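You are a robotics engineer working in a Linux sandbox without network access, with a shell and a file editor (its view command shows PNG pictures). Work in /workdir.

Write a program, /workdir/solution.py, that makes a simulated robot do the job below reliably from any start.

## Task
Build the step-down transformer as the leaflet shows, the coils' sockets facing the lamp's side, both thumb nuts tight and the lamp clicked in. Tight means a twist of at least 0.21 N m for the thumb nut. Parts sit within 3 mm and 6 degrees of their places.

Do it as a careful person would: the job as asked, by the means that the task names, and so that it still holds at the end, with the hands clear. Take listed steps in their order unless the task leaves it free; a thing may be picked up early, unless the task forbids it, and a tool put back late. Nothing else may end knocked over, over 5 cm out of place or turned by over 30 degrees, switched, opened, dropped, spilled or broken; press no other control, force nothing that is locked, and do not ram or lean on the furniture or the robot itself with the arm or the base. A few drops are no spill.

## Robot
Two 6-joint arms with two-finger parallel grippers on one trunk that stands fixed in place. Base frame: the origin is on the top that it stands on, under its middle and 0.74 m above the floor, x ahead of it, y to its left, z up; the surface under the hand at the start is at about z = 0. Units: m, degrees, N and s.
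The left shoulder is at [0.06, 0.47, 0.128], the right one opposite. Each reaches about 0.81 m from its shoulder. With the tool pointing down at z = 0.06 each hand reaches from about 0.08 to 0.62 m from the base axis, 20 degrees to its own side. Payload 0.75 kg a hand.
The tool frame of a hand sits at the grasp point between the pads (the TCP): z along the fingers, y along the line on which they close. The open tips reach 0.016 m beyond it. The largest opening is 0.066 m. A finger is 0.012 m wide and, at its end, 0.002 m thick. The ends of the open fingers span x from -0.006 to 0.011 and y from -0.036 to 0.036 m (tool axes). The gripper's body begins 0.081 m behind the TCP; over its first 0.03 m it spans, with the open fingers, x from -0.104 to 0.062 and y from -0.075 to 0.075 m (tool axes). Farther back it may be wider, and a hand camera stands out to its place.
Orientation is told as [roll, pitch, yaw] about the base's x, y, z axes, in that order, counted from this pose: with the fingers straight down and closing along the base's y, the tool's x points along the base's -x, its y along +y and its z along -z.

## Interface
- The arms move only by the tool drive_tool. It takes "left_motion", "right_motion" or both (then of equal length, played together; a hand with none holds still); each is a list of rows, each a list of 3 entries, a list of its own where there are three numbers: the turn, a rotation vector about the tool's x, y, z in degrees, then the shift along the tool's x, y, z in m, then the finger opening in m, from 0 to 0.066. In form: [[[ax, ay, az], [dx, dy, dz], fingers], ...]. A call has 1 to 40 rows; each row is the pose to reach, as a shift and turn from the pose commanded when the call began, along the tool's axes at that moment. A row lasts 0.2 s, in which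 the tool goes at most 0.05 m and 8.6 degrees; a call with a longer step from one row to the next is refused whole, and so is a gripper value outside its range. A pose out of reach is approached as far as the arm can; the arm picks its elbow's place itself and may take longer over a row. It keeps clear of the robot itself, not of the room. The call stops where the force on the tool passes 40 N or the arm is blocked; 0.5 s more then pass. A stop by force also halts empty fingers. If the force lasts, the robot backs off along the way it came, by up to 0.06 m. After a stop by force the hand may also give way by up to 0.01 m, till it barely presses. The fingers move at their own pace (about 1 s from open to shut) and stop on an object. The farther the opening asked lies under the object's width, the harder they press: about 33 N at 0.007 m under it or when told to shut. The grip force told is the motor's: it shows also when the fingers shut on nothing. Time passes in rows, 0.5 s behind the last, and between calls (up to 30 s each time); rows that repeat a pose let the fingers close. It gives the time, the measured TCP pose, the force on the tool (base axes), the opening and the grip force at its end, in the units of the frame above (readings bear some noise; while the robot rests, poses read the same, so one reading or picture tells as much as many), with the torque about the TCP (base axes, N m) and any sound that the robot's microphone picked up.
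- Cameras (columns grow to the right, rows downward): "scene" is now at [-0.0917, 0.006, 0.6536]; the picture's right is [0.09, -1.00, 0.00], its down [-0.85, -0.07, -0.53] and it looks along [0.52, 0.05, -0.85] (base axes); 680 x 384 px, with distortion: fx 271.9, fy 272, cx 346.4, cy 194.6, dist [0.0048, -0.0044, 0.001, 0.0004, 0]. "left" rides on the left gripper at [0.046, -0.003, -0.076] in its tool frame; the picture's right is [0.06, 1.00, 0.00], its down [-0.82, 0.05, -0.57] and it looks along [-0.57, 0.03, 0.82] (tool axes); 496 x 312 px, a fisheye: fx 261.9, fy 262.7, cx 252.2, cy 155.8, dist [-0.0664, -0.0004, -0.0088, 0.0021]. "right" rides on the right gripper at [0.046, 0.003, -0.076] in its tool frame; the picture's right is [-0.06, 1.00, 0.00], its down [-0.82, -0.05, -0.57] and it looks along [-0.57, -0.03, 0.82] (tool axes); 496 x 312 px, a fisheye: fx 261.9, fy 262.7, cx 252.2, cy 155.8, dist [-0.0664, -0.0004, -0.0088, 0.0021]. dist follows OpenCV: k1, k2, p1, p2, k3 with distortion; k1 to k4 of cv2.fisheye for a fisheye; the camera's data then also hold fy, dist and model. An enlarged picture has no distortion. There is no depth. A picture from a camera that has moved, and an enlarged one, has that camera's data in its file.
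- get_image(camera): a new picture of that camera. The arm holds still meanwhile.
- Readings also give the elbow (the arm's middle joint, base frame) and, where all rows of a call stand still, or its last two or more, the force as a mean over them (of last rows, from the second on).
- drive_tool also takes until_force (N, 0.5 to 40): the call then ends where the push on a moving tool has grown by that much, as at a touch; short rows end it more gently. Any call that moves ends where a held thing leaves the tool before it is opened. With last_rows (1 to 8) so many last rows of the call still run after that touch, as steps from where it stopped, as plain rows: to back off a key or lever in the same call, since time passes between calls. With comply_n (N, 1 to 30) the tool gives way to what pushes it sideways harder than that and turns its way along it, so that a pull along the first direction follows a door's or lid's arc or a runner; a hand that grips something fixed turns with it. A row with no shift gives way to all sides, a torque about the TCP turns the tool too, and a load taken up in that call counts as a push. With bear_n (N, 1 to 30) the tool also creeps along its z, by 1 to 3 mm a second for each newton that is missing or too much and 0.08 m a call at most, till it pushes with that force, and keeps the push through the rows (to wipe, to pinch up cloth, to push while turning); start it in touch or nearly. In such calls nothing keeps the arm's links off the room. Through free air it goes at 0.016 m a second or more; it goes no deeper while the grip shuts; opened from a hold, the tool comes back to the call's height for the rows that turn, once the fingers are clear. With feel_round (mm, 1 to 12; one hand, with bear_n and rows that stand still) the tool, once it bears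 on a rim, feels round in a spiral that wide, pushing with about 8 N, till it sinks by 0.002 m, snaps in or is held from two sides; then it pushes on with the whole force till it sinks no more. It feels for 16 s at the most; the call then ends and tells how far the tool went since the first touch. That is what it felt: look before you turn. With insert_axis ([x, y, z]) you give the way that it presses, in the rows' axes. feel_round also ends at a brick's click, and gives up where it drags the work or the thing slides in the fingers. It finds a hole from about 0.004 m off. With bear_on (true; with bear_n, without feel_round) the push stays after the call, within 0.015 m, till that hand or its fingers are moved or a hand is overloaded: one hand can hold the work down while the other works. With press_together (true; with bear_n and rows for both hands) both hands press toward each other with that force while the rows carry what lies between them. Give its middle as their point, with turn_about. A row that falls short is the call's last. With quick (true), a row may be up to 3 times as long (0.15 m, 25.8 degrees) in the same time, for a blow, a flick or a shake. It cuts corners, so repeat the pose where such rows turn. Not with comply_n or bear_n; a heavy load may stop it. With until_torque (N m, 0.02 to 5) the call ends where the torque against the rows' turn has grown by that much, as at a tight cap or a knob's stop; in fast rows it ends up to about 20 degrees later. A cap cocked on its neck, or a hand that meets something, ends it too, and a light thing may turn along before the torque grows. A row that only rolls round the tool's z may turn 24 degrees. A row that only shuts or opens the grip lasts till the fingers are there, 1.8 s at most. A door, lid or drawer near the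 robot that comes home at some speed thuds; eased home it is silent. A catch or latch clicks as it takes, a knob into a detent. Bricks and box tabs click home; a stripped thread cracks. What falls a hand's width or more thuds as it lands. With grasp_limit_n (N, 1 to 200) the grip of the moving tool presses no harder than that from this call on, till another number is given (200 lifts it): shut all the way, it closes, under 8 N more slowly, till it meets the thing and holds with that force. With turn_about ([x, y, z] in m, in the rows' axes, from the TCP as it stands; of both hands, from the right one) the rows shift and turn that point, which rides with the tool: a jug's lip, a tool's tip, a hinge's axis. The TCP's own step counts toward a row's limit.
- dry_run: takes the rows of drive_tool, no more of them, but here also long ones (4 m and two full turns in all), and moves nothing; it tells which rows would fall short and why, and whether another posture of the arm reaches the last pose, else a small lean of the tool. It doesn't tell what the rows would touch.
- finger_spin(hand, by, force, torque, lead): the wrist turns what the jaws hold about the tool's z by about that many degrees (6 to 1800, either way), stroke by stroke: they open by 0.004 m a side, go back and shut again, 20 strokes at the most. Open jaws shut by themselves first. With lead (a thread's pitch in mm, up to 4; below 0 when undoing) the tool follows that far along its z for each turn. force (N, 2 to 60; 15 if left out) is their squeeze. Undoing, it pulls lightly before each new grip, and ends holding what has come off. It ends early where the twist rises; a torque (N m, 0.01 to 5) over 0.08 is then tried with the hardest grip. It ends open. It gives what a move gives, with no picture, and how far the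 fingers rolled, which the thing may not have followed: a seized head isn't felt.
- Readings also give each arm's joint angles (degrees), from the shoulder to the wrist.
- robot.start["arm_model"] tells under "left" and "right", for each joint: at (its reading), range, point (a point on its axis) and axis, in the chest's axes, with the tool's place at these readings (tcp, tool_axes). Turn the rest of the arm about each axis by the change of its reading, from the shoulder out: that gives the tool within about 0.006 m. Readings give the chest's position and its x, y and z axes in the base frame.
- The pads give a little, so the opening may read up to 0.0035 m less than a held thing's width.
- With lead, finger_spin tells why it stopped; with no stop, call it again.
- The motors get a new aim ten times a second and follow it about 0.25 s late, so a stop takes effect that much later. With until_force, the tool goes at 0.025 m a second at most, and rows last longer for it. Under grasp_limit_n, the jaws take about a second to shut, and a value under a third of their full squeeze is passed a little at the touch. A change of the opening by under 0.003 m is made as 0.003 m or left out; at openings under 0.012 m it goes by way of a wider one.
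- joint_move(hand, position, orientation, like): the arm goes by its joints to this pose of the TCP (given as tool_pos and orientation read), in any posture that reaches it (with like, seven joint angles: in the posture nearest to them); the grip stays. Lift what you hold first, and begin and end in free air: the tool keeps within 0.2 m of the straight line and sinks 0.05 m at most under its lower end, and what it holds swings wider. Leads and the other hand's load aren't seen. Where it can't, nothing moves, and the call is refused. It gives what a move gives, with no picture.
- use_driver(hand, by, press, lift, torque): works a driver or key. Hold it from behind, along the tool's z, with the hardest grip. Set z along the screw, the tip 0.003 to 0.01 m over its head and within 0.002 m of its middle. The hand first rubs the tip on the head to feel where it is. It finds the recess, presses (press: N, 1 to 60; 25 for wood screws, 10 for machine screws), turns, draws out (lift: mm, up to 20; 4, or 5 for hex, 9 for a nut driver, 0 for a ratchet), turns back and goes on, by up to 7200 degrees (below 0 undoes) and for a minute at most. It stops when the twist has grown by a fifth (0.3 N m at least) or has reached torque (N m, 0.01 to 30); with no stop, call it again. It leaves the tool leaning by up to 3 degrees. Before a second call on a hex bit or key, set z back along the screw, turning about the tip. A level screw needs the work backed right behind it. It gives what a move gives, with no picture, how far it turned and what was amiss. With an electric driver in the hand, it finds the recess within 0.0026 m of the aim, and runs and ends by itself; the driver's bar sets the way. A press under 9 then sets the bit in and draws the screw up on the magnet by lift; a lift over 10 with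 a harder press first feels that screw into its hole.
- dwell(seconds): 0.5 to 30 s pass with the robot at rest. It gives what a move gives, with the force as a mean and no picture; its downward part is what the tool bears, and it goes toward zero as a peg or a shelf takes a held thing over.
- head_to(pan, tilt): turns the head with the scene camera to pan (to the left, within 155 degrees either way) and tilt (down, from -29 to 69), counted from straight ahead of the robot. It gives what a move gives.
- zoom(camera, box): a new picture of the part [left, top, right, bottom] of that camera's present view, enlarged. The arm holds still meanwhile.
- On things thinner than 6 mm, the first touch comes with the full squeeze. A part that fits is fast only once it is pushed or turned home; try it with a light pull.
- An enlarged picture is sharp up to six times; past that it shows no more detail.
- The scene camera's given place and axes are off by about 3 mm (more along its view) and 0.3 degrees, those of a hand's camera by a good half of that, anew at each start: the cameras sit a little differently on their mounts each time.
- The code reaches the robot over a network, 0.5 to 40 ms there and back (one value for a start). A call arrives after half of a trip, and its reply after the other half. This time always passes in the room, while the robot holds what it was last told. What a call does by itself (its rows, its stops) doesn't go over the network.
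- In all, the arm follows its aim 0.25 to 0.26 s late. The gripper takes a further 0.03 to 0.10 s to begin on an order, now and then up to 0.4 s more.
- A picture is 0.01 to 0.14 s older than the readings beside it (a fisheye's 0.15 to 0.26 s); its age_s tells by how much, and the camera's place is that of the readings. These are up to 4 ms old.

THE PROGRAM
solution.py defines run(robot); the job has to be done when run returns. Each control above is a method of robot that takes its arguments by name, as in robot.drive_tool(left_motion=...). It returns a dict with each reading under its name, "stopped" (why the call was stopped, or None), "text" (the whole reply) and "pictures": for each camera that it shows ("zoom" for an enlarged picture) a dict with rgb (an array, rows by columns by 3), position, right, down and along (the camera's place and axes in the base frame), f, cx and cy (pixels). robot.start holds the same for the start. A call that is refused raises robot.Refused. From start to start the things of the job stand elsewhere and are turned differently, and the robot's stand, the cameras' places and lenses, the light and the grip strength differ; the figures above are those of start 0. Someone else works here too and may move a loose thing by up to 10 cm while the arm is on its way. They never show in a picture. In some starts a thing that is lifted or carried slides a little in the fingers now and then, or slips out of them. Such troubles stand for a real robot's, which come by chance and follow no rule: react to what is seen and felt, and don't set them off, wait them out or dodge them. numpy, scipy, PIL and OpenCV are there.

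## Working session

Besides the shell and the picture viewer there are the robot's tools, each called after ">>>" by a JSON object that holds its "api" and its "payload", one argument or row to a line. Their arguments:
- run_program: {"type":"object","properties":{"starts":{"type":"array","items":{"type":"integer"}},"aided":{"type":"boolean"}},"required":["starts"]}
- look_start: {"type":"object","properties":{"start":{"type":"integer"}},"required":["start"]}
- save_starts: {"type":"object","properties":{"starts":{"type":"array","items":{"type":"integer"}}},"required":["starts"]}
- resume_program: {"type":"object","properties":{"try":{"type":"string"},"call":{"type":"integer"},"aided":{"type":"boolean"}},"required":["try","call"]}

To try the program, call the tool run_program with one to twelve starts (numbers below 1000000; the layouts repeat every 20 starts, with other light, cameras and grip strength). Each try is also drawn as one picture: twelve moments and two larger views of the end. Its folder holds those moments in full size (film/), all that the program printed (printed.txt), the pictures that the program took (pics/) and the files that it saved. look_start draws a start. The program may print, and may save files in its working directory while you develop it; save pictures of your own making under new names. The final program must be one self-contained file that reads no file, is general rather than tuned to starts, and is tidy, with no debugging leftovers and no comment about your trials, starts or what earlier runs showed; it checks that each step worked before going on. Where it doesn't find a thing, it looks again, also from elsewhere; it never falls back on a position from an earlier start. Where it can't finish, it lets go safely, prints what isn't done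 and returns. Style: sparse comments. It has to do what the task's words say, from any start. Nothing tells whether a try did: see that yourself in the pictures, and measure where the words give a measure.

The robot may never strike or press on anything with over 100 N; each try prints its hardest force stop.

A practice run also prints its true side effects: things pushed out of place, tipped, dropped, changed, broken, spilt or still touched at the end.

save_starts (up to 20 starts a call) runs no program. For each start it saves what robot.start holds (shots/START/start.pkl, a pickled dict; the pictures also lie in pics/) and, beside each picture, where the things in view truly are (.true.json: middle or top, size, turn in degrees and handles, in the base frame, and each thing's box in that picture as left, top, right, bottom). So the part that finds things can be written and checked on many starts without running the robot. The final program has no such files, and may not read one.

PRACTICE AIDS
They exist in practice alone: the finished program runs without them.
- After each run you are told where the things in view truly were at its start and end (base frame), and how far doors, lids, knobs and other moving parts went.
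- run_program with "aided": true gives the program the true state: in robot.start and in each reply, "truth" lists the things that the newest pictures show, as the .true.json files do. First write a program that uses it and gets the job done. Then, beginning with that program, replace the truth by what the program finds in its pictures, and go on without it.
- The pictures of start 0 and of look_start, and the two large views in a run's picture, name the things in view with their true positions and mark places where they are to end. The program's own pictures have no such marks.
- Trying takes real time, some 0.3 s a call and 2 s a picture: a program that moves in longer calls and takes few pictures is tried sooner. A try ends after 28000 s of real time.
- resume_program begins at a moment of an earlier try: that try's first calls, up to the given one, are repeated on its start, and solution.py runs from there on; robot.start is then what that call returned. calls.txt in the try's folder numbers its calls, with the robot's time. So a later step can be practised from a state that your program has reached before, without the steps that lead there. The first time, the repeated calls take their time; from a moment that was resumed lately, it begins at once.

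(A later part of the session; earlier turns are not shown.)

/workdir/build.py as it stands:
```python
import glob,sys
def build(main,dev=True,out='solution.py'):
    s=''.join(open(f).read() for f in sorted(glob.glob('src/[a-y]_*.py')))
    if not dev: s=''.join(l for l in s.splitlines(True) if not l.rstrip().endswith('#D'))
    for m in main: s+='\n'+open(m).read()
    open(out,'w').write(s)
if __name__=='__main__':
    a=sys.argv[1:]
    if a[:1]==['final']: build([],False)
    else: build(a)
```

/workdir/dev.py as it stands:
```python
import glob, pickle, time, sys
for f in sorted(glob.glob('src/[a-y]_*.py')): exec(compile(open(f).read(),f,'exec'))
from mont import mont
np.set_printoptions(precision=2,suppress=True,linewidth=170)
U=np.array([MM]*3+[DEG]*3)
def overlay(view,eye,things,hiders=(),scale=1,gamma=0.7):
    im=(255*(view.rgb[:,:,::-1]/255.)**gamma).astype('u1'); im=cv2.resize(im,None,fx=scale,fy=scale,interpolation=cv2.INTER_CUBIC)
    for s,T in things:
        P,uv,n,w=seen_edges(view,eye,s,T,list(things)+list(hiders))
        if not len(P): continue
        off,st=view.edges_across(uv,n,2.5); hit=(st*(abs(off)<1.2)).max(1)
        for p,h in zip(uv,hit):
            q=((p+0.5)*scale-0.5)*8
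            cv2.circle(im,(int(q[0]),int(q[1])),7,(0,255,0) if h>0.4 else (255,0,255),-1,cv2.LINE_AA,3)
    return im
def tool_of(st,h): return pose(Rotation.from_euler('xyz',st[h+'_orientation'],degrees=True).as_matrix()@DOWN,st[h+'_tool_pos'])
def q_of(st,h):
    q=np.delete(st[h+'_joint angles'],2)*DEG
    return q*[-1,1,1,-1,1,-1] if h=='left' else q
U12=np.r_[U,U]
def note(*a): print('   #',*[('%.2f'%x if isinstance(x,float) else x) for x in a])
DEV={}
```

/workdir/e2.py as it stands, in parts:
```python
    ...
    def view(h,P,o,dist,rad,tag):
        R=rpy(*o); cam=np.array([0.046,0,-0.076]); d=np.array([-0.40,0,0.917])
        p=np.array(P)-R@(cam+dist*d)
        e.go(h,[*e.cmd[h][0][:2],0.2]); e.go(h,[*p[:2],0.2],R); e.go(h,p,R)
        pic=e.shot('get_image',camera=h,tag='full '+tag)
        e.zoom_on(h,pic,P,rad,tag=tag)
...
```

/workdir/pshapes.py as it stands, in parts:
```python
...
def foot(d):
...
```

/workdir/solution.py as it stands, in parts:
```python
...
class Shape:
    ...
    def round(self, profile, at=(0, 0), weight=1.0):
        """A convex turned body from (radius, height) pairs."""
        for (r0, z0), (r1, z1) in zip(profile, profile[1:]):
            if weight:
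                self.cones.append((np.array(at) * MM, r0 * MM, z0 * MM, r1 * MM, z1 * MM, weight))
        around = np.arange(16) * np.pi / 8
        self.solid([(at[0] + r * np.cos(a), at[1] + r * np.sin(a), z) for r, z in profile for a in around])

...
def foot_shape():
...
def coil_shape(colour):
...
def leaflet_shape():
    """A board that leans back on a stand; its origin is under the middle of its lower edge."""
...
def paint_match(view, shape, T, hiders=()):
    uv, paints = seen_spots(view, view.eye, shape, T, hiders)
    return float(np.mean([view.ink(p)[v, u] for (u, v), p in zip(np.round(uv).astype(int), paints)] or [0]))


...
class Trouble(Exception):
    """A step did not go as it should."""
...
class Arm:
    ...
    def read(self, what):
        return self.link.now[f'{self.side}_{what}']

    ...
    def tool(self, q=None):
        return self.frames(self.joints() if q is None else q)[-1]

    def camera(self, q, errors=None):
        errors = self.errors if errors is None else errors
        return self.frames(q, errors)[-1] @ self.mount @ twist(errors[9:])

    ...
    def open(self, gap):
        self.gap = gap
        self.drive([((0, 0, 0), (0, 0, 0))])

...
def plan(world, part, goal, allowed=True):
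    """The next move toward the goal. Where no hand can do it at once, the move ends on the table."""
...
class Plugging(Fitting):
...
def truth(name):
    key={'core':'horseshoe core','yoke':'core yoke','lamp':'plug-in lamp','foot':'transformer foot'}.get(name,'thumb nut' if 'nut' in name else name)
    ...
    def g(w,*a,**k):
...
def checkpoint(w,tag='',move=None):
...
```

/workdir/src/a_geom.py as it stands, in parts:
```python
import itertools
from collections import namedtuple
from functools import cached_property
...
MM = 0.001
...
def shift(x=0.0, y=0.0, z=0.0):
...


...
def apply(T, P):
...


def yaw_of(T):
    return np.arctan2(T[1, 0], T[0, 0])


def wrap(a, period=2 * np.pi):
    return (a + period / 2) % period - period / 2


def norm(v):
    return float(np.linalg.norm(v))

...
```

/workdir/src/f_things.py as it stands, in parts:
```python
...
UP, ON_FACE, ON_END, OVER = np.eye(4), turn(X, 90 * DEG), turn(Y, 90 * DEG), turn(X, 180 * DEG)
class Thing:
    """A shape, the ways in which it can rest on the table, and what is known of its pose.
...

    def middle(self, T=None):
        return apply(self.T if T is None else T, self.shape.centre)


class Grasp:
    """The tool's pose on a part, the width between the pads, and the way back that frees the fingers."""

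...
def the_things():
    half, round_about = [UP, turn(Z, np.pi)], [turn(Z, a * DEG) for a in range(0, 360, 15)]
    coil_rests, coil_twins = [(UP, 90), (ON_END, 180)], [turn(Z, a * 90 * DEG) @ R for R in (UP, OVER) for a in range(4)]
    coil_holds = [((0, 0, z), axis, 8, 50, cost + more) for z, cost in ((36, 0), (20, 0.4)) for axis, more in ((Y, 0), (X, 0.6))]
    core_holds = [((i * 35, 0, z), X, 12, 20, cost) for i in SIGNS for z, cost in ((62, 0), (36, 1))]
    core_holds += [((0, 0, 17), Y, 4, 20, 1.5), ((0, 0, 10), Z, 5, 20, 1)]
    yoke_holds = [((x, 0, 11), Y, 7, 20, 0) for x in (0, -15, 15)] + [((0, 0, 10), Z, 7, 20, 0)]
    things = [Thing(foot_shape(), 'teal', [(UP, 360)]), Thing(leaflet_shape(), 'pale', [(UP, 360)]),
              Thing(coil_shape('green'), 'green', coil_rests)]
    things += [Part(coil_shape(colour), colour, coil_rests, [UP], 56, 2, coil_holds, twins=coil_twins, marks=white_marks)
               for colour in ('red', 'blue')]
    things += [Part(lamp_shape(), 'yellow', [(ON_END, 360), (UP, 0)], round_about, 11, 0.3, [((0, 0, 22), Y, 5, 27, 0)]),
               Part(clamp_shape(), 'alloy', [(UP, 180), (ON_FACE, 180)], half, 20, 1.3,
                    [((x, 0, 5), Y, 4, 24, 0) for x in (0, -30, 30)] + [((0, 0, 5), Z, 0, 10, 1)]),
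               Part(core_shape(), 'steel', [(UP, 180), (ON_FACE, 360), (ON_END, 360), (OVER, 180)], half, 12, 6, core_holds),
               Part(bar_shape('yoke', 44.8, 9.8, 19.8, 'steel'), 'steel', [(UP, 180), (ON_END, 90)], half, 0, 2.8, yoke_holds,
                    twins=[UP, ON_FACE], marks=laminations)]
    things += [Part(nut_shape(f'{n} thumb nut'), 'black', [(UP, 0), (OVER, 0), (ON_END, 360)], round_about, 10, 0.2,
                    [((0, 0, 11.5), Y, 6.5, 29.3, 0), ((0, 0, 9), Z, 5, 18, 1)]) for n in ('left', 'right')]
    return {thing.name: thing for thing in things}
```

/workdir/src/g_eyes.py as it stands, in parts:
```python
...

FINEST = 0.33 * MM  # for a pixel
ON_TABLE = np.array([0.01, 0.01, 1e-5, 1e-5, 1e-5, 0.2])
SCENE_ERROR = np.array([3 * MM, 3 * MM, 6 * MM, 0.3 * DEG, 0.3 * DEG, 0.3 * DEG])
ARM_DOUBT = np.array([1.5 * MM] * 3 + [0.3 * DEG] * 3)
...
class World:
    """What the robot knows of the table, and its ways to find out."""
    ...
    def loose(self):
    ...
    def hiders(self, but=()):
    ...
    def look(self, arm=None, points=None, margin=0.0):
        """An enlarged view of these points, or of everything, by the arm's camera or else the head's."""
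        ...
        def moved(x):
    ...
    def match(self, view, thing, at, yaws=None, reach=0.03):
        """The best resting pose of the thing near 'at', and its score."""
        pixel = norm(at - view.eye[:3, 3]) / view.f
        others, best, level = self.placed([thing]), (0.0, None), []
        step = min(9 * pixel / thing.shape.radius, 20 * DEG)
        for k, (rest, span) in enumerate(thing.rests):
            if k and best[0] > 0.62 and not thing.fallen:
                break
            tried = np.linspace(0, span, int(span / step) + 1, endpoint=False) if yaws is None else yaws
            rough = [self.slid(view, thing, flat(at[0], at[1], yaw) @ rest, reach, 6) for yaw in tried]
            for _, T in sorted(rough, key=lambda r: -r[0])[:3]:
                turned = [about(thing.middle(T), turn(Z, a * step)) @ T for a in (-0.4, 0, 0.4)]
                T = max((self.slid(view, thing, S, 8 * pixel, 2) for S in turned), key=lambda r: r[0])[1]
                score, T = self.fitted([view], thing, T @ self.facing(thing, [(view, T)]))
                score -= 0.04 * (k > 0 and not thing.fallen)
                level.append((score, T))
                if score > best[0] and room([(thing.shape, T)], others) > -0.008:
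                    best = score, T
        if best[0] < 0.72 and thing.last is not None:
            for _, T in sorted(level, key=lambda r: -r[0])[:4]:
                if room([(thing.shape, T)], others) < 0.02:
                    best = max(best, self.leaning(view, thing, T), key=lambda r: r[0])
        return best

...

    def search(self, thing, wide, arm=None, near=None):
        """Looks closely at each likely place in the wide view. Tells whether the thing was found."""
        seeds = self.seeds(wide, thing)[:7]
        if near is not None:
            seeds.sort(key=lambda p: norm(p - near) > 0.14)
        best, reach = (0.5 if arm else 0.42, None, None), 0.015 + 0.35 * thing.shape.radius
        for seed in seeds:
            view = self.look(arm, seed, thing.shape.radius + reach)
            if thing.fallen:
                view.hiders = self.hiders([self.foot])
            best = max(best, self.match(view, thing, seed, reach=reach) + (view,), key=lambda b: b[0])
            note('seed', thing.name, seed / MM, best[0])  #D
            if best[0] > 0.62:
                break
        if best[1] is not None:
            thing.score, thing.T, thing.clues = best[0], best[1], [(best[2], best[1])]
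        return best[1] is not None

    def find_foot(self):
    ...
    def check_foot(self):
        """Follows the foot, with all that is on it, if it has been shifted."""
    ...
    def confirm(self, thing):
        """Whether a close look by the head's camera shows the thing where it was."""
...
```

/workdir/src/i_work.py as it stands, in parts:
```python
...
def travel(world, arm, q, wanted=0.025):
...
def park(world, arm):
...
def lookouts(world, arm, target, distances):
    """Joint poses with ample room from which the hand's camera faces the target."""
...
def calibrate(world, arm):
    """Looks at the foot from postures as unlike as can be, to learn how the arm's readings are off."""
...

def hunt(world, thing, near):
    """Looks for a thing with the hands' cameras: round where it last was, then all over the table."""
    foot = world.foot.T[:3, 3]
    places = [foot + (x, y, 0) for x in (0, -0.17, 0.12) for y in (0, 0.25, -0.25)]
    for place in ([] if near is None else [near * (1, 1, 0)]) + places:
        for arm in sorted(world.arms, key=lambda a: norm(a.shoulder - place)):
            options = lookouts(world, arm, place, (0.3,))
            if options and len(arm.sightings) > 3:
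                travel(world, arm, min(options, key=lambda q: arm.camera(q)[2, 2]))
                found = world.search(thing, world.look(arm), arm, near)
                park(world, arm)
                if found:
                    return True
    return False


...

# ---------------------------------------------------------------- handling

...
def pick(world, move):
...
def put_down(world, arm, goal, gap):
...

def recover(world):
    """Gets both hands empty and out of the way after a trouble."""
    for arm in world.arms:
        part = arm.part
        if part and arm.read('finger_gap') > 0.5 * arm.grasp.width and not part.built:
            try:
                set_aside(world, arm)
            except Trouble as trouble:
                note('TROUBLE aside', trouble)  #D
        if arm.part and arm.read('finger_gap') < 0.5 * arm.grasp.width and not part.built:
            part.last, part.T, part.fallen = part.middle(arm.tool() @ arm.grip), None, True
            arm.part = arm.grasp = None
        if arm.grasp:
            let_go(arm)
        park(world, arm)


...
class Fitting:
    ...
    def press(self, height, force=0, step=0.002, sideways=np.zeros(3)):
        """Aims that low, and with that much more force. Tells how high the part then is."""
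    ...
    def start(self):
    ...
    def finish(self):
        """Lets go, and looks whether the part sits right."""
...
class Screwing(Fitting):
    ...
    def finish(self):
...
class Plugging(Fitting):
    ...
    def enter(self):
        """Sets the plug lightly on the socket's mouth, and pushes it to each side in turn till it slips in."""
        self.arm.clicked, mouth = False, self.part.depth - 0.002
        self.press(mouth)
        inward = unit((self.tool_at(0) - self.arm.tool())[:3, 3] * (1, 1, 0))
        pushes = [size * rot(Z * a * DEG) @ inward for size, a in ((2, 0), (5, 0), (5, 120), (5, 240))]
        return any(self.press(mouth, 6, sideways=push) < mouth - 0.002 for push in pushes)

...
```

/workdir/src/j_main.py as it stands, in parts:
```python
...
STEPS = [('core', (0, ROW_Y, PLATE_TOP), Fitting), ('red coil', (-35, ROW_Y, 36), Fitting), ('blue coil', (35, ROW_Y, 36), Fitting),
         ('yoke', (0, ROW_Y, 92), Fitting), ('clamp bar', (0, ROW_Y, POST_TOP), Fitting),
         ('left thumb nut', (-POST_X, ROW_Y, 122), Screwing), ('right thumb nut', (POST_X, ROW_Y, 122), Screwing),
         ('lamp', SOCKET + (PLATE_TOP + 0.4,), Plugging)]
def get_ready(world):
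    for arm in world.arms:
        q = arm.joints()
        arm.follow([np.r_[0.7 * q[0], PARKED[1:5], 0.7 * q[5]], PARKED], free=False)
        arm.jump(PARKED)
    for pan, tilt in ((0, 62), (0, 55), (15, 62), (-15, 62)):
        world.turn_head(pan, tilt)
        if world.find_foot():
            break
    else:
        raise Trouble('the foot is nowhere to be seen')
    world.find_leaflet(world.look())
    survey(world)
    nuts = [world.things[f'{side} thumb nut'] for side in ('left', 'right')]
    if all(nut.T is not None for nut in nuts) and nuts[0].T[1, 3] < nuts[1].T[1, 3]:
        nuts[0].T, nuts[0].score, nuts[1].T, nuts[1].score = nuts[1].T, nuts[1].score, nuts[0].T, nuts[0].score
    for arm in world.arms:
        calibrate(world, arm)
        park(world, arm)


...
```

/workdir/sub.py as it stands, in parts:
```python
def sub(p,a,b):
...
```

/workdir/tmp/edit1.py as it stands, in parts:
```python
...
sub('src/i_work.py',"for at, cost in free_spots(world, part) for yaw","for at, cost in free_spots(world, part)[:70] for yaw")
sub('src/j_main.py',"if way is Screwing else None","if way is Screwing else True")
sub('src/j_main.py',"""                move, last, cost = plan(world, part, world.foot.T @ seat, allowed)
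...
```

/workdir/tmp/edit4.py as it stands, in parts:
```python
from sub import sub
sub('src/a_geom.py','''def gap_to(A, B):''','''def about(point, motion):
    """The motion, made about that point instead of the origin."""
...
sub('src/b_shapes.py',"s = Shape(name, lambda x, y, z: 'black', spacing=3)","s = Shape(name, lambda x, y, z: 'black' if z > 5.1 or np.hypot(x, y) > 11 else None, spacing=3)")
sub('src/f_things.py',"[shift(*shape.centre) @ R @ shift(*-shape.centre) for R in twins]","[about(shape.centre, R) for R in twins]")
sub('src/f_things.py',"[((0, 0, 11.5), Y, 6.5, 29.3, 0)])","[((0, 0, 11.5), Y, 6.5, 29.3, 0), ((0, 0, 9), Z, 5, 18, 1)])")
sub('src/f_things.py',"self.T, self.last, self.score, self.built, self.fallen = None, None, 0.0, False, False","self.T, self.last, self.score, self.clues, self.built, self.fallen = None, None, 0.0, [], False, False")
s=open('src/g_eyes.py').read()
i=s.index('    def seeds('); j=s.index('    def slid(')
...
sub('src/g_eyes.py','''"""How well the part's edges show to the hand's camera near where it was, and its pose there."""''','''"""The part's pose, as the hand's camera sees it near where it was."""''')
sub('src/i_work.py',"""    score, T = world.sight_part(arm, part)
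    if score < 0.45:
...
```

```bash
cd /workdir && cat z_dev.py e0.py e13.py rs.sh lg.sh py; (time ./py t_survey.py 0 1 2 3 4 5 6 7 8 9 > tmp/ts_a.txt 2>&1 &) ; time ./py t_survey.py 10 11 12 13 14 15 16 17 18 19 > tmp/ts_b.txt 2>&1; sleep 5; cat tmp/ts_a.txt tmp/ts_b.txt | cut -c1-220
```

```text
import pickle, time, traceback
U=np.array([MM]*3+[DEG]*3); U12=np.r_[U,U]
np.set_printoptions(precision=1,suppress=True,linewidth=200)
DEV=dict(calls=0,log=None,n=0,t0=time.time())
def note(*a):
    if DEV['log'] is None: DEV['log']=open('log.txt','w')
    print(DEV['calls'],*[fmt(x) for x in a],file=DEV['log'],flush=True)
def fmt(x):
    if isinstance(x,float): return '%.2f'%x
    if isinstance(x,np.ndarray) and x.ndim==1: return '['+' '.join(('%.1f'%v).replace('-0.0','0.0').replace('.0','') for v in x)+']'
    if isinstance(x,(list,tuple)): return '('+' '.join(str(fmt(v)) for v in x)+')'
    return x
def overlay(view,eye,things,hiders=(),scale=1,gamma=0.7):
    im=(255*(view.rgb[:,:,::-1]/255.)**gamma).astype('u1'); im=cv2.resize(im,None,fx=scale,fy=scale,interpolation=cv2.INTER_CUBIC)
    for s,T in things:
        P,uv,n,w=seen_edges(view,eye,s,T,list(things)+list(hiders))
        if not len(P): continue
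        off,st=view.edges_across(uv,n,2.5); hit=(st*(abs(off)<1.2)).max(1)
        for p,h in zip(uv,hit):
            q=((p+0.5)*scale-0.5)*8
            cv2.circle(im,(int(q[0]),int(q[1])),7,(0,255,0) if h>0.4 else (255,0,255),-1,cv2.LINE_AA,3)
    return im
def snap(tag,view,things,eye=None,hiders=None):
    DEV['n']+=1; im=overlay(view,view.eye if eye is None else eye,things,view.hiders if hiders is None else hiders)
    name='s%03d_%d_%s'%(DEV['n'],DEV['calls'],tag.replace(' ','_')); cv2.putText(im,name,(3,14),0,0.5,(255,255,0)); cv2.imwrite(name+'.jpg',im,[1,88])
def describe(m):
    g=m.grasp; out=f'{m.arm.side} g{m.part.grasps.index(g)} at{g.T[:3,3]/MM} y{g.T[:3,1]} z{g.T[:3,2]}'
    for T,gap in((m.start,m.start_gap),(m.end,m.end_gap)):
        out+=f' | gap{gap/MM:.0f} p{T[:3,3]/MM} q{np.round(m.arm.solve(T@g.T)/DEG).astype(int)}'
    return out
def record(control,a,r):
    if DEV.get('replay'): return
    DEV['recorded']=DEV.get('recorded',0)+1
    r=dict(r); r['pictures']={k:dict(v,rgb=cv2.imencode('.png',np.asarray(v['rgb']))[1]) for k,v in (r.get('pictures') or {}).items()}
    with open('rec.pkl','ab') as f: pickle.dump((control,a,r),f)
_init=Link.__init__
def _started(self,robot):
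    _init(self,robot); record('start',{},robot.start)
Link.__init__=_started
_call=Link.__call__
def _counted(self,control,**a):
    try: r=_call(self,control,**a)
    except Trouble: note('REFUSED',control,a); raise
    DEV['calls']+=1; record(control,a,r)
    if r.get('stopped'): note('STOPPED',control,r['stopped'])
    extra=[l for l in r.get('text','').split('\n') if l and not l.startswith(('t:','left','right','chest','head','stops so far','stopped in')) and 'times; it has' not in l]
    if extra: note('TEXT',control,' / '.join(extra)[:700])
    if 'truth' in r: DEV.setdefault('truth',{}).update({t['name']+(str(i) if 'nut' in t['name'] else ''):t for i,t in enumerate(r['truth'])}); DEV['last']=r['truth']
    return r
Link.__call__=_counted
def truth(name):
    key={'core':'horseshoe core','yoke':'core yoke','lamp':'plug-in lamp','foot':'transformer foot'}.get(name,'thumb nut' if 'nut' in name else name)
    return [(np.array(t['centre'])/MM,t['yaw'],t['tilt']) for t in DEV.get('last',[]) if t['name']==key]
def lite(w):
    th={n:{k:v for k,v in vars(t).items() if k in('T','built','fallen','last','score','done')} for n,t in w.things.items()}
    ar=[dict({k:v for k,v in vars(a).items() if k not in('link','part','grasp')},part=a.part and a.part.name,grasp=a.grasp and [(n,p.grasps.index(a.grasp)) for n,p in w.things.items() if 'grasps' in vars(p) and a.grasp in p.grasps][0]) for a in w.arms]
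    return th,ar
def cased(kind):
    f=getattr(World,kind)
    def g(w,*a,**k):
        if not DEV.get('bench'):
            th,ar=lite(w); args=[('arm',x.side) if isinstance(x,Arm) else ('thing',x.name) if isinstance(x,Thing) else ('v',x) for x in a]
            with open('cases.pkl','ab') as o: pickle.dump(dict(kind=kind,args=args,k=k,th=th,ar=ar,w={n:getattr(w,n) for n in('scene_error','tables')},i=getattr(w.link.robot,'i',None) if DEV.get('replay') else DEV.get('recorded',0),calls=DEV['calls']),o)
        return f(w,*a,**k)
    setattr(World,kind,g)
for _k in('sight_part','sight_held','sight_seated','confirm','check_foot'): cased(_k)
def checkpoint(w,tag='',move=None):
    if DEV.get('replay'): return
    note('CHECKPOINT',tag,'t=%.0f real=%.0f'%(w.link.now['t'],time.time()-DEV['t0']))
    th,ar=lite(w)
    pickle.dump(dict(th=th,ar=ar,w={k:getattr(w,k) for k in('scene_error','tables','lenses')},start=DEV.setdefault('start',w.link.robot.start),now=w.link.now,move=move and (move.arm.side,move.part.name,tuple(move[3:])),calls=DEV['calls']),open('state_%d.pkl'%DEV['calls'],'wb'))
def resumed(robot,path):
    s=pickle.load(open(path,'rb'))
    class Shim: start=s['start']
    w=World(Shim()); DEV['start']=s['start']; w.link.robot=robot; w.link.now.update(s['now']); w.link.now.update(robot.start); vars(w).update(s['w']); DEV['calls']=s['calls']
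    for n,d in s['th'].items(): vars(w.things[n]).update(d)
    for a,d in zip(w.arms,s['ar']): vars(a).update(d); a.part=w.things.get(d['part']); g=d.get('grasp'); a.grasp=None if g is None else a.part.grasps[g] if isinstance(g,int) else w.things[g[0]].grasps[g[1]]
    if s.get('move'):
        side,name,rest=s['move']; arm=w.arms[side=='right']; DEV['move']=Move(w.things[name],arm,arm.grasp,*rest)
    return w
_run=run
def run(robot):
    DEV['strict']=9
    try: _run(robot)
    except Exception: note(traceback.format_exc()); print('CRASH')
_run=run; _pick=pick
def pick(world, move):
    _pick(world, move)
    part, arm = move.part, move.arm
    if part.name in DEV['todo']:
        DEV['todo'].remove(part.name); rng=DEV['rng']
        for _ in range(300):
            T = nudge(arm.tool(), np.r_[rng.normal(0,.01,2), rng.uniform(.05,.09), rng.normal(0, 25*DEG, 3)])
            q = arm.solve(T)
            if strain(q) < 1 and min(clearance(arm,q,OPEN,around(world,arm),(part,arm.grip))) > 0.015: break
        travel(world, arm, q); arm.open(OPEN); arm.shut(); raise Trouble('test drop')
def run(robot):
    DEV['strict']=9; DEV['todo']=[n for n,_,_ in STEPS]; DEV['rng']=np.random.default_rng(int(np.asarray(robot.start['pictures']['scene']['rgb']).sum()))
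    try: _run(robot)
    except Exception: note(traceback.format_exc()); print('CRASH')
#!/bin/bash
# rs.sh run...: troubles and results
for r in "$@"; do for d in runs/${r}*; do echo "== $d"; grep -E "TROUBLE|heard|STOPPED|REFUSED|Error|searched.*False|CHECKPOINT END" $d/log.txt | cut -c1-${W:-150}; grep RESULT $d/log.txt | awk '{i=index($0,"["); j=index($0,"]"); split(substr($0,i+1,j-i-1),a," "); printf "%s:%s(%s %s %s) ", $3, substr($0,i-5,4), a[1],a[2],a[3]} END{print ""}'; done; done
#!/bin/bash
# lg.sh run [from-regex]: compact log
sed -n "/${2:-.}/,\$p" runs/$1*/log.txt | cut -c1-${W:-230} | grep -v "^[0-9]* route" | awk '!($2=="held" && $1==last){print} {last=($2=="held")?$1:-1}' | sed 's/\[(array(//; s/   */ /g'
#!/bin/bash
OMP_NUM_THREADS=1 PYTHONPATH=/workdir:$PYTHONPATH exec python3 "$@"
 0  5.4s foot True  | gre 0.62 BAD 5 91 1 | red 0.87 BAD 4 0 1 | blu 0.72 | lam 0.76 | cla 0.70 BAD 3 1 1 | cor 0.79 BAD 5 1 1 | yok 0.79 | lef 0.78 | rig 0.85 BAD 4 0 1
 1  9.1s foot True leaf(-1 -93 -0.4) | gre 0.62 x7 BAD 0 90 1 | red 0.87 | blu 0.85 | lam 0.85 | cla 0.67 | cor 0.64 | yok 0.89 | lef 0.81 | rig 0.80
 2  6.0s foot True leaf(2 -93 0.4) | gre 0.67 BAD 0 90 1 | red 0.90 | blu 0.87 | lam 0.83 | cla 0.82 x2 | cor 0.78 | yok 0.89 | lef 0.84 | rig 0.81
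 3  5.1s foot True leaf(1 -94 0.1) | gre 0.64 BAD 0 90 1 | red 0.85 | blu 0.85 | lam 0.85 | cla 0.91 | cor 0.84 | yok 0.80 | lef 0.79 | rig 0.85
 4  9.2s foot True leaf(0 -93 0.5) | gre 0.59 x7 BAD 0 90 1 | red 0.85 | blu 0.67 | lam 0.86 | cla 0.70 | cor 0.75 | yok 0.81 | lef 0.82 | rig 0.75
 5 11.4s foot True leaf(2 -93 0.5) | gre 0.60 x7 BAD 0 90 1 | red 0.84 | blu 0.85 | lam 0.75 | cla 0.66 | cor 0.85 x2 | yok 0.86 | lef 0.80 | rig 0.85
 6  9.4s foot True leaf(-1 -95 -0.2) | gre 0.60 x7 BAD 0 90 1 | red 0.83 | blu 0.82 | lam 0.79 | cla 0.91 | cor 0.84 | yok 0.76 | lef 0.79 | rig 0.85
 7  5.1s foot True leaf(-0 -94 -0.5) | gre 0.65 BAD 0 90 1 | red 0.82 | blu 0.92 | lam 0.82 | cla 0.78 | cor 0.82 | yok 0.66 | lef 0.81 | rig 0.86
 8 10.2s foot True leaf(1 -93 -0.0) | gre 0.59 x7 BAD 0 90 1 | red 0.84 | blu 0.69 | lam 0.76 | cla 0.79 | cor 0.76 | yok 0.72 | lef 0.80 | rig 0.75
 9 16.4s foot True leaf(1 -94 0.4) | gre 0.63 BAD 0 90 1 | red 0.90 | blu 0.77 | lam 0.82 | cla 0.68 | cor 0.60 x7 | yok 0.88 | lef 0.81 | rig 0.86
10  5.3s foot True leaf(1 -94 0.5) | gre 0.65 BAD 0 90 1 | red 0.93 | blu 0.68 | lam 0.80 | cla 0.67 | cor 0.82 | yok 0.90 | lef 0.84 | rig 0.85
11 10.5s foot True leaf(1 -93 -0.5) | gre 0.56 x7 BAD 0 90 1 | red 0.83 | blu 0.65 | lam 0.75 | cla 0.89 | cor 0.67 x2 | yok 0.85 | lef 0.81 | rig 0.82
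12  4.8s foot True leaf(-0 -94 0.3) | gre 0.64 BAD 0 90 1 | red 0.92 | blu 0.83 | lam 0.84 | cla 0.86 | cor 0.81 | yok 0.66 | lef 0.83 | rig 0.85
13  6.3s foot True leaf(-0 -94 -0.5) | gre 0.65 BAD 0 90 1 | red 0.88 | blu 0.77 | lam 0.84 | cla 0.67 x3 | cor 0.76 | yok 0.90 | lef 0.76 | rig 0.76
14  9.4s foot True leaf(1 -94 0.3) | gre 0.56 x7 BAD 0 90 1 | red 0.91 | blu 0.79 | lam 0.80 | cla 0.79 | cor 0.81 | yok 0.76 | lef 0.71 | rig 0.78
15  4.7s foot True leaf(1 -94 0.4) | gre 0.65 BAD 0 90 1 | red 0.85 | blu 0.71 | lam 0.70 | cla 0.91 | cor 0.83 | yok 0.85 | lef 0.84 | rig 0.77
16 14.1s foot True leaf(1 -93 0.5) | gre 0.58 x7 BAD 0 90 1 | red 0.80 | blu 0.87 | lam 0.80 | cla 0.58 x7 | cor 0.74 | yok 0.70 | lef 0.67 | rig 0.84
17 19.0s foot True leaf(-2 -94 -0.2) | gre 0.59 x7 BAD 0 90 1 | red 0.88 | blu 0.72 | lam 0.71 | cla 0.81 | cor 0.60 x6 | yok 0.76 | lef 0.76 | rig 0.82
18  5.0s foot True leaf(1 -94 0.4) | gre 0.65 BAD 0 90 1 | red 0.83 | blu 0.78 | lam 0.80 | cla 0.71 | cor 0.83 | yok 0.85 | lef 0.78 | rig 0.82
19  5.0s foot True leaf(0 -94 0.2) | gre 0.65 BAD 0 90 1 | red 0.92 | blu 0.70 | lam 0.80 | cla 0.81 | cor 0.86 | yok 0.83 | lef 0.84 | rig 0.83
real	1m25.667s
user	1m22.691s
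sys	0m1.551s

real	1m29.030s
user	1m26.154s
sys	0m1.781s
```

```bash
cd /workdir && cat t_survey.py fake.py t_plan.py | head -120; ls tmp | head -50
```

```text
from fake import *
import dev
NAMES={'horseshoe core':'core','core yoke':'yoke','plug-in lamp':'lamp','transformer foot':'foot'}
def world(i):
    r=FakeRobot(i); w=World(r); w.link.now.update(r.parked()); w.lenses['scene']=r.M['native']; return r,w
if __name__=='__main__':
  quiet='-v' not in sys.argv
  for i in [int(a) for a in sys.argv[1:] if a!='-v']:
    LOG=[]
    if quiet: dev.note=lambda *a: LOG.append(a)
    t0=time.time(); r,w=world(i); ok=w.find_foot(); wide=w.look(); w.find_leaflet(wide); out=[]
    for th in list(w.things.values())[2:]:
        wide.hiders=w.hiders(); n=r.n; w.search(th,wide); out.append((th,r.n-n,LOG[-1][-1] if LOG else 0))
    tf=[t for t in r.truth if t['name']=='transformer foot']; G=true_T(tf[0])@inv(w.foot.T) if tf else np.eye(4)
    line=f'{i:2d} {time.time()-t0:4.1f}s foot {ok} '
    L=[t for t in r.truth if t['name']=='leaflet']
    if L: g=inv(true_T(L[0]))@G@w.things['leaflet'].T; line+='leaf(%.0f %.0f %.1f)'%(g[0,3]/MM,g[1,3]/MM,yaw_of(g)/DEG)
    for th,n,sc in out:
        if th.T is None: line+=f' | {th.name} MISSING {sc:.2f}'; continue
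        T=G@th.T; c=[t for t in r.truth if NAMES.get(t['name'],t['name']) in (th.name,th.name.split(' ',1)[-1])]
        t=min(c,key=lambda t:norm(t['centre']-th.middle(T))); d=norm(t['centre']-th.middle(T))/MM
        y=np.arctan2(T[1,2],T[0,2]) if th.name=='lamp' else yaw_of(T); per=360 if th.name=='lamp' or 'coil' in th.name else 180
        e=0 if 'nut' in th.name else wrap(y/DEG-t['yaw'],per); up=abs(T[2,2]-(th.name!='lamp'))<0.1
        line+=f" | {th.name[:3]} {sc:.2f}"+(f' x{n}' if n>1 else '')+(f' BAD {d:.0f} {e:.0f} {T[2,2]:.0f}' if d>3 or abs(e)>4 or not up else '')
    print(line,flush=True)
    v=View({**r.M['wide'],'rgb':r.M['big'],'f':r.M['f'],'cx':r.M['c'][0],'cy':r.M['c'][1]}); v.eye=wide.eye
    if not quiet:
        im=overlay(v,v.eye,[(t.shape,t.T) for t in w.things.values() if t.T is not None])
        for h in w.trunk+w.arms[0].body()+w.arms[1].body():
            cv2.drawContours(im,cv2.findContours(v.cover([h]),cv2.RETR_LIST,cv2.CHAIN_APPROX_NONE)[0],-1,(0,200,255),2)
        cv2.imwrite('tmp/a.png',cv2.resize(im,None,fx=0.6,fy=0.6,interpolation=cv2.INTER_AREA))
from dev import *
import os,json
def mosaic(i):
    fn=f'tmp/mos_{i}.pkl'
    if os.path.exists(fn): return pickle.load(open(fn,'rb'))
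    D=pickle.load(open(glob.glob(f'runs/0[01][089]_start{i}/survey.pkl')[0],'rb'))
    w=D['wide']; k=D['tiles'][12]['f']/w['f']; H,W=w['rgb'].shape[:2]
    f=w['f']*k; c=(np.array([w['cx'],w['cy']])+0.5)*k-0.5
    big=cv2.resize(w['rgb'],None,fx=k,fy=k,interpolation=cv2.INTER_CUBIC)
    for t in D['tiles']:
        im=cv2.imdecode(t['rgb'],1); s=f/t['f']; M=np.array([[s,0,c[0]-s*t['cx']],[0,s,c[1]-s*t['cy']]])
        o=cv2.warpAffine(im,M,big.shape[1::-1],flags=cv2.INTER_LANCZOS4,borderMode=cv2.BORDER_REPLICATE); m=cv2.warpAffine(np.ones(im.shape[:2],'u1'),M,big.shape[1::-1],flags=cv2.INTER_NEAREST)>0
        big[m]=o[m]
    tr=json.load(open(f'shots/{i}/pics/000_scene.true.json'))['things']
    M=dict(big=big,f=f,c=c,wide=w,native=D['native'],truth=D['truth']+[t for t in tr if t['name'] in('leaflet','transformer foot') and t['name'] not in [u['name'] for u in D['truth']]],st=D['st'])
    pickle.dump(M,open(fn,'wb')); return M
class FakeRobot:
    class Refused(Exception): pass
    def __init__(s,i):
        s.M=mosaic(i); s.start=pickle.load(open(f'shots/{i}/start.pkl','rb')); p=s.start['pictures']; s.n=0
        s.start0=dict(s.start); s.truth=s.M['truth']
    def parked(s): return {k:v for k,v in s.M['st'].items()}
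    def get_image(s,camera): return dict(pictures={'scene':s.M['native']},stopped=None,text='')
    def zoom(s,camera,box):
        s.n+=1; M=s.M; n=M['native']; k=min(680/(box[2]-box[0]),385/(box[3]-box[1]))
        if k<1.05: return dict(pictures={'zoom':M['wide']},stopped=None,text='')
        f=n['f']*k; c=np.array([339.5,192])-k*(np.array([box[0]+box[2],box[1]+box[3]])/2-[n['cx'],n['cy']]); r=f/M['f']
        src=M['big'] if r>0.7 else cv2.GaussianBlur(M['big'],(0,0),0.45/r)
        im=cv2.warpAffine(src,np.array([[r,0,c[0]-r*M['c'][0]],[0,r,c[1]-r*M['c'][1]]]),(680,385),flags=cv2.INTER_CUBIC)
        return dict(pictures={'zoom':{**M['wide'],'rgb':im,'f':f,'cx':c[0],'cy':c[1]}},stopped=None,text='')
def true_T(t):
    return flat(t['centre'][0],t['centre'][1],t['yaw']*DEG)
from t_survey import *
src=open('z_dev.py').read(); exec(src[src.index('def describe'):src.index('def record')],dev.__dict__)
HOME={'core':shift(0,.015,.016),'red coil':shift(-.035,.015,.036),'blue coil':shift(.035,.015,.036),'yoke':shift(0,.015,.092),'clamp bar':shift(0,.015,.112),'left thumb nut':shift(-.082,.015,.122),'right thumb nut':shift(.082,.015,.122),'lamp':shift(.06,-.037,.0164)}
def setup(i):
    r,w=world(i); tr=r.truth; nuts=sorted([t for t in tr if t['name']=='thumb nut'],key=lambda t:-t['centre'][1])
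    for t in tr:
        n=NAMES.get(t['name'],t['name']); T=true_T(t)
        if n=='thumb nut': n=('left' if t is nuts[0] else 'right')+' thumb nut'
        if n=='lamp': T=T@w.things[n].rests[0][0]
        if n=='leaflet': T=T@shift(y=-0.095)
        w.things[n].T=T
    if w.foot.T is None: w.foot.T=flat(.295,.05,-np.pi/2); w.things['leaflet'].T=flat(.48,0.02,-np.pi/2)
    return r,w
def chain_of(w,p,H,allowed):
    line=''; got=[]; old=dev.note
    def spy(*a):
        if a[0]=='PLAN': got.append(a[3])
        old(*a)
    dev.note=spy
    for k in range(7):
        try: m=plan(w,p,w.foot.T@H,allowed)
        except Trouble as e: line+=' FAIL'; break
        tl=[np.degrees(np.arccos(np.clip(-(T@m.grasp.T)[2,2],-1,1))) for T in(m.start,m.end)]
        line+=f' {m.arm.side[0].upper()}{got[-1]:.1f}'+('/%.0f'%max(tl) if max(tl)>1 else ''); p.T=m.end
        if m.last: break
    else: line+=' LOOP'
    dev.note=old
    return line
if __name__=='__main__':
  v='-v' in sys.argv
  if not v: dev.note=lambda *a:None
  for i in [int(a) for a in sys.argv[1:] if a!='-v']:
    r,w=setup(i); line=f'{i:2d}'; t0=time.time()
    for n,H in HOME.items():
        p=w.things[n]; allowed=[g.T[2,2]<-0.999 for g in p.grasps] if 'nut' in n else True; line+=f' | {n[:3]}'
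        line+=chain_of(w,p,H,allowed)
        p.T=w.foot.T@H
    print(line,'%.0fs'%(time.time()-t0),flush=True)
a.png
all.png
b.png
ba.txt
bb.txt
bc.txt
bd.txt
be.txt
bench_a
bench_b
bench_c
bench_d
bench_e
bound.pkl
cal.pkl
cal_14_left.pkl
cal_14_right.pkl
cal_1_left.pkl
cal_1_right.pkl
cal_7_left.pkl
cal_7_right.pkl
col.pkl
dbg.py
edit1.py
edit2.py
edit3.py
edit4.py
fall_a.txt
fall_b.txt
fsum.py
l00.png
l01.png
l02.png
l03.png
l04.png
l05.png
l06.png
l07.png
l08.png
l09.png
l10.png
l11.png
l12.png
l13.png
l14.png
l15.png
l16.png
l17.png
l18.png
l19.png
```

```bash
cd /workdir && cp -r src tmp/src_028pre && cat sub.py && cat > tmp/edit5.py <<'EOF'
from sub import sub
sub('src/f_things.py',"""    things = [Thing(foot_shape(), 'teal', [(UP, 360)]), Thing(leaflet_shape(), 'pale', [(UP, 360)]),
              Thing(coil_shape('green'), 'green', coil_rests)]
""","""    things = [Thing(foot_shape(), 'teal', [(UP, 360)]), Thing(leaflet_shape(), 'pale', [(UP, 360)]),
              Thing(coil_shape('green'), 'green', coil_rests, coil_twins, white_marks)]
""")
sub('src/a_geom.py',"""def yaw_of(T):
    return np.arctan2(T[1, 0], T[0, 0])


def wrap(a, period=2 * np.pi):
    return (a + period / 2) % period - period / 2


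""","")
sub('src/g_eyes.py','''    def search(self, thing, wide, arm=None, near=None):
        """Looks closely at each likely place in the wide view. Tells whether the thing was found."""
        seeds = self.seeds(wide, thing)[:7]
        if near is not None:
            seeds.sort(key=lambda p: norm(p - near) > 0.14)
        best, reach = (0.5 if arm else 0.42, None, None), 0.015 + 0.35 * thing.shape.radius
''','''    def search(self, thing, wide, arm=None):
        """Looks closely at each likely place in the wide view, for a better match than the thing has."""
        seeds = self.seeds(wide, thing)[:7]
        if thing.last is not None:
            seeds.sort(key=lambda p: norm(p - thing.last) > 0.14)
        best, reach = (max(thing.score, 0.5 if arm else 0.42), None, None), 0.015 + 0.35 * thing.shape.radius
''')
sub('src/g_eyes.py','''            if best[0] > 0.62:
                break
        if best[1] is not None:
            thing.score, thing.T, thing.clues = best[0], best[1], [(best[2], best[1])]
        return best[1] is not None
''','''            if best[0] > PLAIN:
                break
        if best[1] is not None:
            thing.score, thing.T, thing.clues = best[0], best[1], [(best[2], best[1])]
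''')
sub('src/g_eyes.py',"if k and best[0] > 0.62 and not thing.fallen:","if k and best[0] > PLAIN and not thing.fallen:")
sub('src/g_eyes.py',"FINEST = 0.33 * MM  # for a pixel\n","FINEST = 0.33 * MM  # for a pixel\nPLAIN = 0.62  # a match that leaves no doubt\n")
sub('src/f_things.py','''    def middle(self, T=None):
        return apply(self.T if T is None else T, self.shape.centre)
''','''    def middle(self, T=None):
        return apply(self.T if T is None else T, self.shape.centre)

    def lose(self, T=None):
        self.last, self.T, self.score = self.middle(T), None, 0.0
''')
s=open('src/i_work.py').read()
a=s.index('def hunt('); b=s.index('# ---------------------------------------------------------------- handling')
s=s[:a]+'''def hunt(world, thing, place):
    """Looks for a thing round that place with the hands' cameras, till it shows plainly."""
    for arm in sorted(world.arms, key=lambda a: norm(a.shoulder - place)):
        options = lookouts(world, arm, place * (1, 1, 0), (0.3,)) if thing.score < PLAIN else []
        if options:
            travel(world, arm, min(options, key=lambda q: arm.camera(q)[2, 2]))
            world.search(thing, world.look(arm), arm)
            note('hunted', thing.name, thing.score, thing.T is not None and np.r_[thing.middle() / MM, thing.T[2, :3]], truth(thing.name))  #D
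            park(world, arm)


def survey(world, wanted=None):
    """Makes sure of where the loose things are, and looks again for those that have moved."""
    world.check_foot()
    wide = world.look()
    for thing in world.loose():
        if thing.T is not None and (thing is wanted or paint_match(wide, thing.shape, thing.T, wide.hiders) < 0.45):
            if not world.confirm(thing):
                thing.lose()
    lost = [thing for thing in world.loose() if thing.T is None]
    for thing in lost:
        wide.hiders = world.hiders()
        world.search(thing, wide)
        note('searched', thing.name, thing.score, thing.T is not None and np.r_[thing.middle() / MM, thing.T[2, :3]], truth(thing.name))  #D
    if wanted in lost:
        if wanted.last is not None:
            hunt(world, wanted, wanted.last if wanted.T is None else wanted.middle())
        for x, y in itertools.product((0, -0.17, 0.12), (0, 0.25, -0.25)):
            if wanted.T is None:
                hunt(world, wanted, world.foot.T[:3, 3] + (x, y, 0))
        if wanted.T is None:
            raise Trouble(f'the {wanted.name} is nowhere to be seen')


'''+s[b:]
open('src/i_work.py','w').write(s)
sub('src/i_work.py','''def recover(world):
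    """Gets both hands empty and out of the way after a trouble."""
''','''def clear_hands(world):
    """Gets both hands empty and out of the way."""
''')
sub('src/i_work.py','''            part.last, part.T, part.fallen = part.middle(arm.tool() @ arm.grip), None, True
            arm.part = arm.grasp = None
''','''            part.lose(arm.tool() @ arm.grip)
            part.fallen, arm.part, arm.grasp = True, None, None
''')
sub('src/i_work.py',"return any(self.press(mouth, 6, sideways=push) < mouth - 0.002 for push in pushes)","return any(self.press(mouth, 6, sideways=push) < mouth - 0.0017 for push in pushes)")
s=open('src/j_main.py').read()
a=s.index('    nuts = [world.things')
s=s[:a]+'''    left, right = (world.things[f'{side} thumb nut'] for side in ('left', 'right'))
    if left.T is not None and right.T is not None and left.T[1, 3] < right.T[1, 3]:
        (left.T, left.score), (right.T, right.score) = (right.T, right.score), (left.T, left.score)
    for arm in world.arms:
        calibrate(world, arm)
        park(world, arm)


def build_in(world, part, seat, way):
    """Brings the part to its seat, by way of the table if need be, and begins anew after a trouble."""
    allowed = [g.T[2, 2] < -0.999 for g in part.grasps] if way is Screwing else True
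    fitting, troubles = None, []
    for _ in range(24):
        try:
            clear_hands(world)
            survey(world, part)
            if not part.built:
                move = plan(world, part, world.foot.T @ seat, allowed)
                pick(world, move)
                if not move.last:
                    put_down(world, move.arm, move.end, move.end_gap)
                    continue
                checkpoint(world, 'picked ' + part.name, move)  #D
                fitting = way(world, move)
                fitting.start()
            fitting.finish()
            part.done = True
            return
        except Exception as trouble:
            note('TROUBLE', trouble if isinstance(trouble, Trouble) else traceback.format_exc())  #D
            checkpoint(world, 'trouble')  #D
            troubles.append(str(trouble))
            if len(troubles) > 11 or troubles.count(troubles[-1]) > 4:
                raise
            for arm in world.arms:
                arm.mishaps.append(arm.tool())
    raise Trouble(f'the {part.name} could not be brought to its place')


def build(world):
    for name, place, way in STEPS:
        if world.things[name].built: continue  #D
        checkpoint(world, name)  #D
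        build_in(world, world.things[name], shift(*np.array(place) * MM), way)


def run(robot):
    world = World(robot)
    try:
        get_ready(world)
        build(world)
    except Exception as trouble:
        note('FAILED', traceback.format_exc())  #D
        print(f'Stopped: {trouble}.')
    for _ in range(3):
        with contextlib.suppress(Trouble):
            clear_hands(world)
    missing = [name for name, _, _ in STEPS if not world.things[name].done]
    print(f'Not done: {", ".join(missing)}.' if missing else 'The transformer is built.')
    checkpoint(world, 'END')  #D
'''
open('src/j_main.py','w').write(s)
sub('src/a_geom.py',"import itertools\n","import contextlib\nimport itertools\n")
EOF
python3 tmp/edit5.py 2>&1 || PYTHONPATH=. python3 tmp/edit5.py; grep -n "recover\|yaw_of\|wrap(" src/*.py *.py | grep -v "^solution.py" | cut -c1-120; cat dev.py
```

```text
def sub(p,a,b):
    s=open(p).read(); assert s.count(a)==1,(p,a,s.count(a)); open(p,'w').write(s.replace(a,b))
e7.py:9:    note('foot',w.foot.T[:3,3]/MM,yaw_of(w.foot.T)/DEG,truth('foot'))
e8.py:9:        goal=goal@turn(Z,yaw_of(arm.tool()@arm.grip)-yaw_of(goal))
t_survey.py:17:    if L: g=inv(true_T(L[0]))@G@w.things['leaflet'].T; line+='leaf(%.0f %.0f %.1f)'%(g[0,3]/MM,g[1,3]/MM,
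t_survey.py:22:        y=np.arctan2(T[1,2],T[0,2]) if th.name=='lamp' else yaw_of(T); per=360 if th.name=='lamp' or 'coi
t_survey.py:23:        e=0 if 'nut' in th.name else wrap(y/DEG-t['yaw'],per); up=abs(T[2,2]-(th.name!='lamp'))<0.1
import glob, pickle, time, sys
for f in sorted(glob.glob('src/[a-y]_*.py')): exec(compile(open(f).read(),f,'exec'))
from mont import mont
np.set_printoptions(precision=2,suppress=True,linewidth=170)
U=np.array([MM]*3+[DEG]*3)
def overlay(view,eye,things,hiders=(),scale=1,gamma=0.7):
    im=(255*(view.rgb[:,:,::-1]/255.)**gamma).astype('u1'); im=cv2.resize(im,None,fx=scale,fy=scale,interpolation=cv2.INTER_CUBIC)
    for s,T in things:
        P,uv,n,w=seen_edges(view,eye,s,T,list(things)+list(hiders))
        if not len(P): continue
        off,st=view.edges_across(uv,n,2.5); hit=(st*(abs(off)<1.2)).max(1)
        for p,h in zip(uv,hit):
            q=((p+0.5)*scale-0.5)*8
            cv2.circle(im,(int(q[0]),int(q[1])),7,(0,255,0) if h>0.4 else (255,0,255),-1,cv2.LINE_AA,3)
    return im
def tool_of(st,h): return pose(Rotation.from_euler('xyz',st[h+'_orientation'],degrees=True).as_matrix()@DOWN,st[h+'_tool_pos'])
def q_of(st,h):
    q=np.delete(st[h+'_joint angles'],2)*DEG
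    return q*[-1,1,1,-1,1,-1] if h=='left' else q
U12=np.r_[U,U]
def note(*a): print('   #',*[('%.2f'%x if isinstance(x,float) else x) for x in a])
DEV={}
```

```bash
cd /workdir && cat >> dev.py <<'EOF'
def yaw_of(T): return np.arctan2(T[1, 0], T[0, 0])
def wrap(a, period=2 * np.pi): return (a + period / 2) % period - period / 2
EOF
(./py t_plan.py 0 1 2 3 4 5 6 7 8 9 > tmp/tp_a.txt 2>&1 &) ; ./py t_plan.py 10 11 12 13 14 15 16 17 18 19 > tmp/tp_b.txt 2>&1; sleep 8; cat tmp/tp_a.txt tmp/tp_b.txt | cut -c1-200; ./py t_survey.py 1 4 | cut -c1-200; python3 build.py z_dev.py e0.py; python3 -c "import ast;ast.parse(open('solution.py').read())"
```

```text
 0 | cor L1.4/15 | red L0.0 | blu R0.2 | yok R0.5/15 | cla L0.0 | lef L0.0 | rig R0.0 | lam L3.0/52 3s
 1 | cor L1.4/15 | red L0.0 | blu R0.4/15 | yok L0.5/15 | cla L0.0 | lef L0.1 | rig R1.2 | lam R2.7/45 3s
 2 | cor R1.4/15 | red L0.6/15 | blu R0.0 | yok R0.5 | cla L1.1/30 | lef R2.7 L0.0 | rig R0.0 | lam R3.1/60 3s
 3 | cor L1.4/15 | red L3.5 L0.0 | blu R0.3/15 | yok L0.6/15 | cla L0.0 | lef R2.6 L0.0 | rig R0.0 | lam R2.7/45 4s
 4 | cor L1.7/15 | red R3.2/15 R0.2 | blu R0.0 | yok R0.1 | cla L1.1/30 | lef R2.7 L0.0 | rig R0.0 | lam R2.7/45 3s
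 5 | cor L1.4/15 | red R0.3/15 | blu R0.0 | yok R0.1 | cla L0.0 | lef R2.6 L0.0 | rig R0.0 | lam R2.7/45 3s
 6 | cor L1.4/15 | red L0.0 | blu R0.0 | yok R0.1 | cla L0.4/15 | lef R3.6/15 L0.0 | rig R0.0 | lam R6.6/15 R2.9/45 8s
 7 | cor L1.4/15 | red L0.0 | blu R0.2 | yok L0.1 | cla L0.0 | lef R2.6 L0.0 | rig R0.0 | lam R5.4 L2.7/45 6s
 8 | cor L1.4/15 | red L0.0 | blu R0.8/15 | yok L0.1 | cla L0.0 | lef R2.8 L0.0 | rig R0.0 | lam L6.5/15 L2.7/45 6s
 9 | cor L1.4/15 | red L0.0 | blu R0.2 | yok R0.5/15 | cla L0.1 | lef R2.6 L0.0 | rig R0.0 | lam R2.7/45 3s
10 | cor L1.4/15 | red L0.1 | blu L0.2 | yok L0.1 | cla L0.0 | lef R2.6 L0.0 | rig R0.0 | lam R5.6 R2.9/45 9s
11 | cor L1.4/15 | red L0.0 | blu L0.2 | yok R0.5/15 | cla L0.0 | lef R2.6 L0.0 | rig R0.0 | lam R2.9/53 3s
12 | cor L1.5/15 | red L0.3/15 | blu R0.0 | yok R0.1 | cla R0.3/15 | lef R2.7 L0.0 | rig R0.0 | lam R2.8/45 4s
13 | cor L1.4/15 | red R1.2/15 | blu R0.2 | yok R0.5/15 | cla L0.0 | lef L0.0 | rig R0.0 | lam R2.9/53 3s
14 | cor R1.4/15 | red L0.8/15 | blu R0.0 | yok R0.1 | cla L1.1/30 | lef R2.7 L0.0 | rig R0.0 | lam R2.7/45 4s
15 | cor L1.4/15 | red L0.0 | blu R0.0 | yok R0.1 | cla L0.0 | lef R2.7 L0.0 | rig R0.0 | lam L4.2/53 3s
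16 | cor L1.4/15 | red L0.0 | blu R0.4/15 | yok L0.1 | cla L0.3/15 | lef R2.7 L0.0 | rig R1.2 | lam L5.4 L2.7/45 6s
17 | cor R1.4/15 | red L0.6/15 | blu R0.0 | yok R0.3 | cla L1.1/30 | lef R2.7 L0.0 | rig R0.0 | lam R2.8/45 3s
18 | cor L1.4/15 | red L0.0 | blu R0.3/15 | yok R0.5/15 | cla L0.0 | lef R2.7 L0.0 | rig R0.0 | lam L2.9/53 2s
19 | cor L1.4/15 | red L0.0 | blu R0.3/15 | yok R0.5/15 | cla L0.0 | lef R2.6 L0.0 | rig R0.0 | lam R4.4/60 2s
 1  4.9s foot True leaf(-1 -93 -0.4) | gre 0.83 | red 0.87 | blu 0.85 | lam 0.85 | cla 0.67 | cor 0.64 | yok 0.89 | lef 0.81 | rig 0.80
 4  4.8s foot True leaf(0 -93 0.5) | gre 0.79 | red 0.85 | blu 0.67 | lam 0.86 | cla 0.70 | cor 0.75 | yok 0.81 | lef 0.82 | rig 0.75
```

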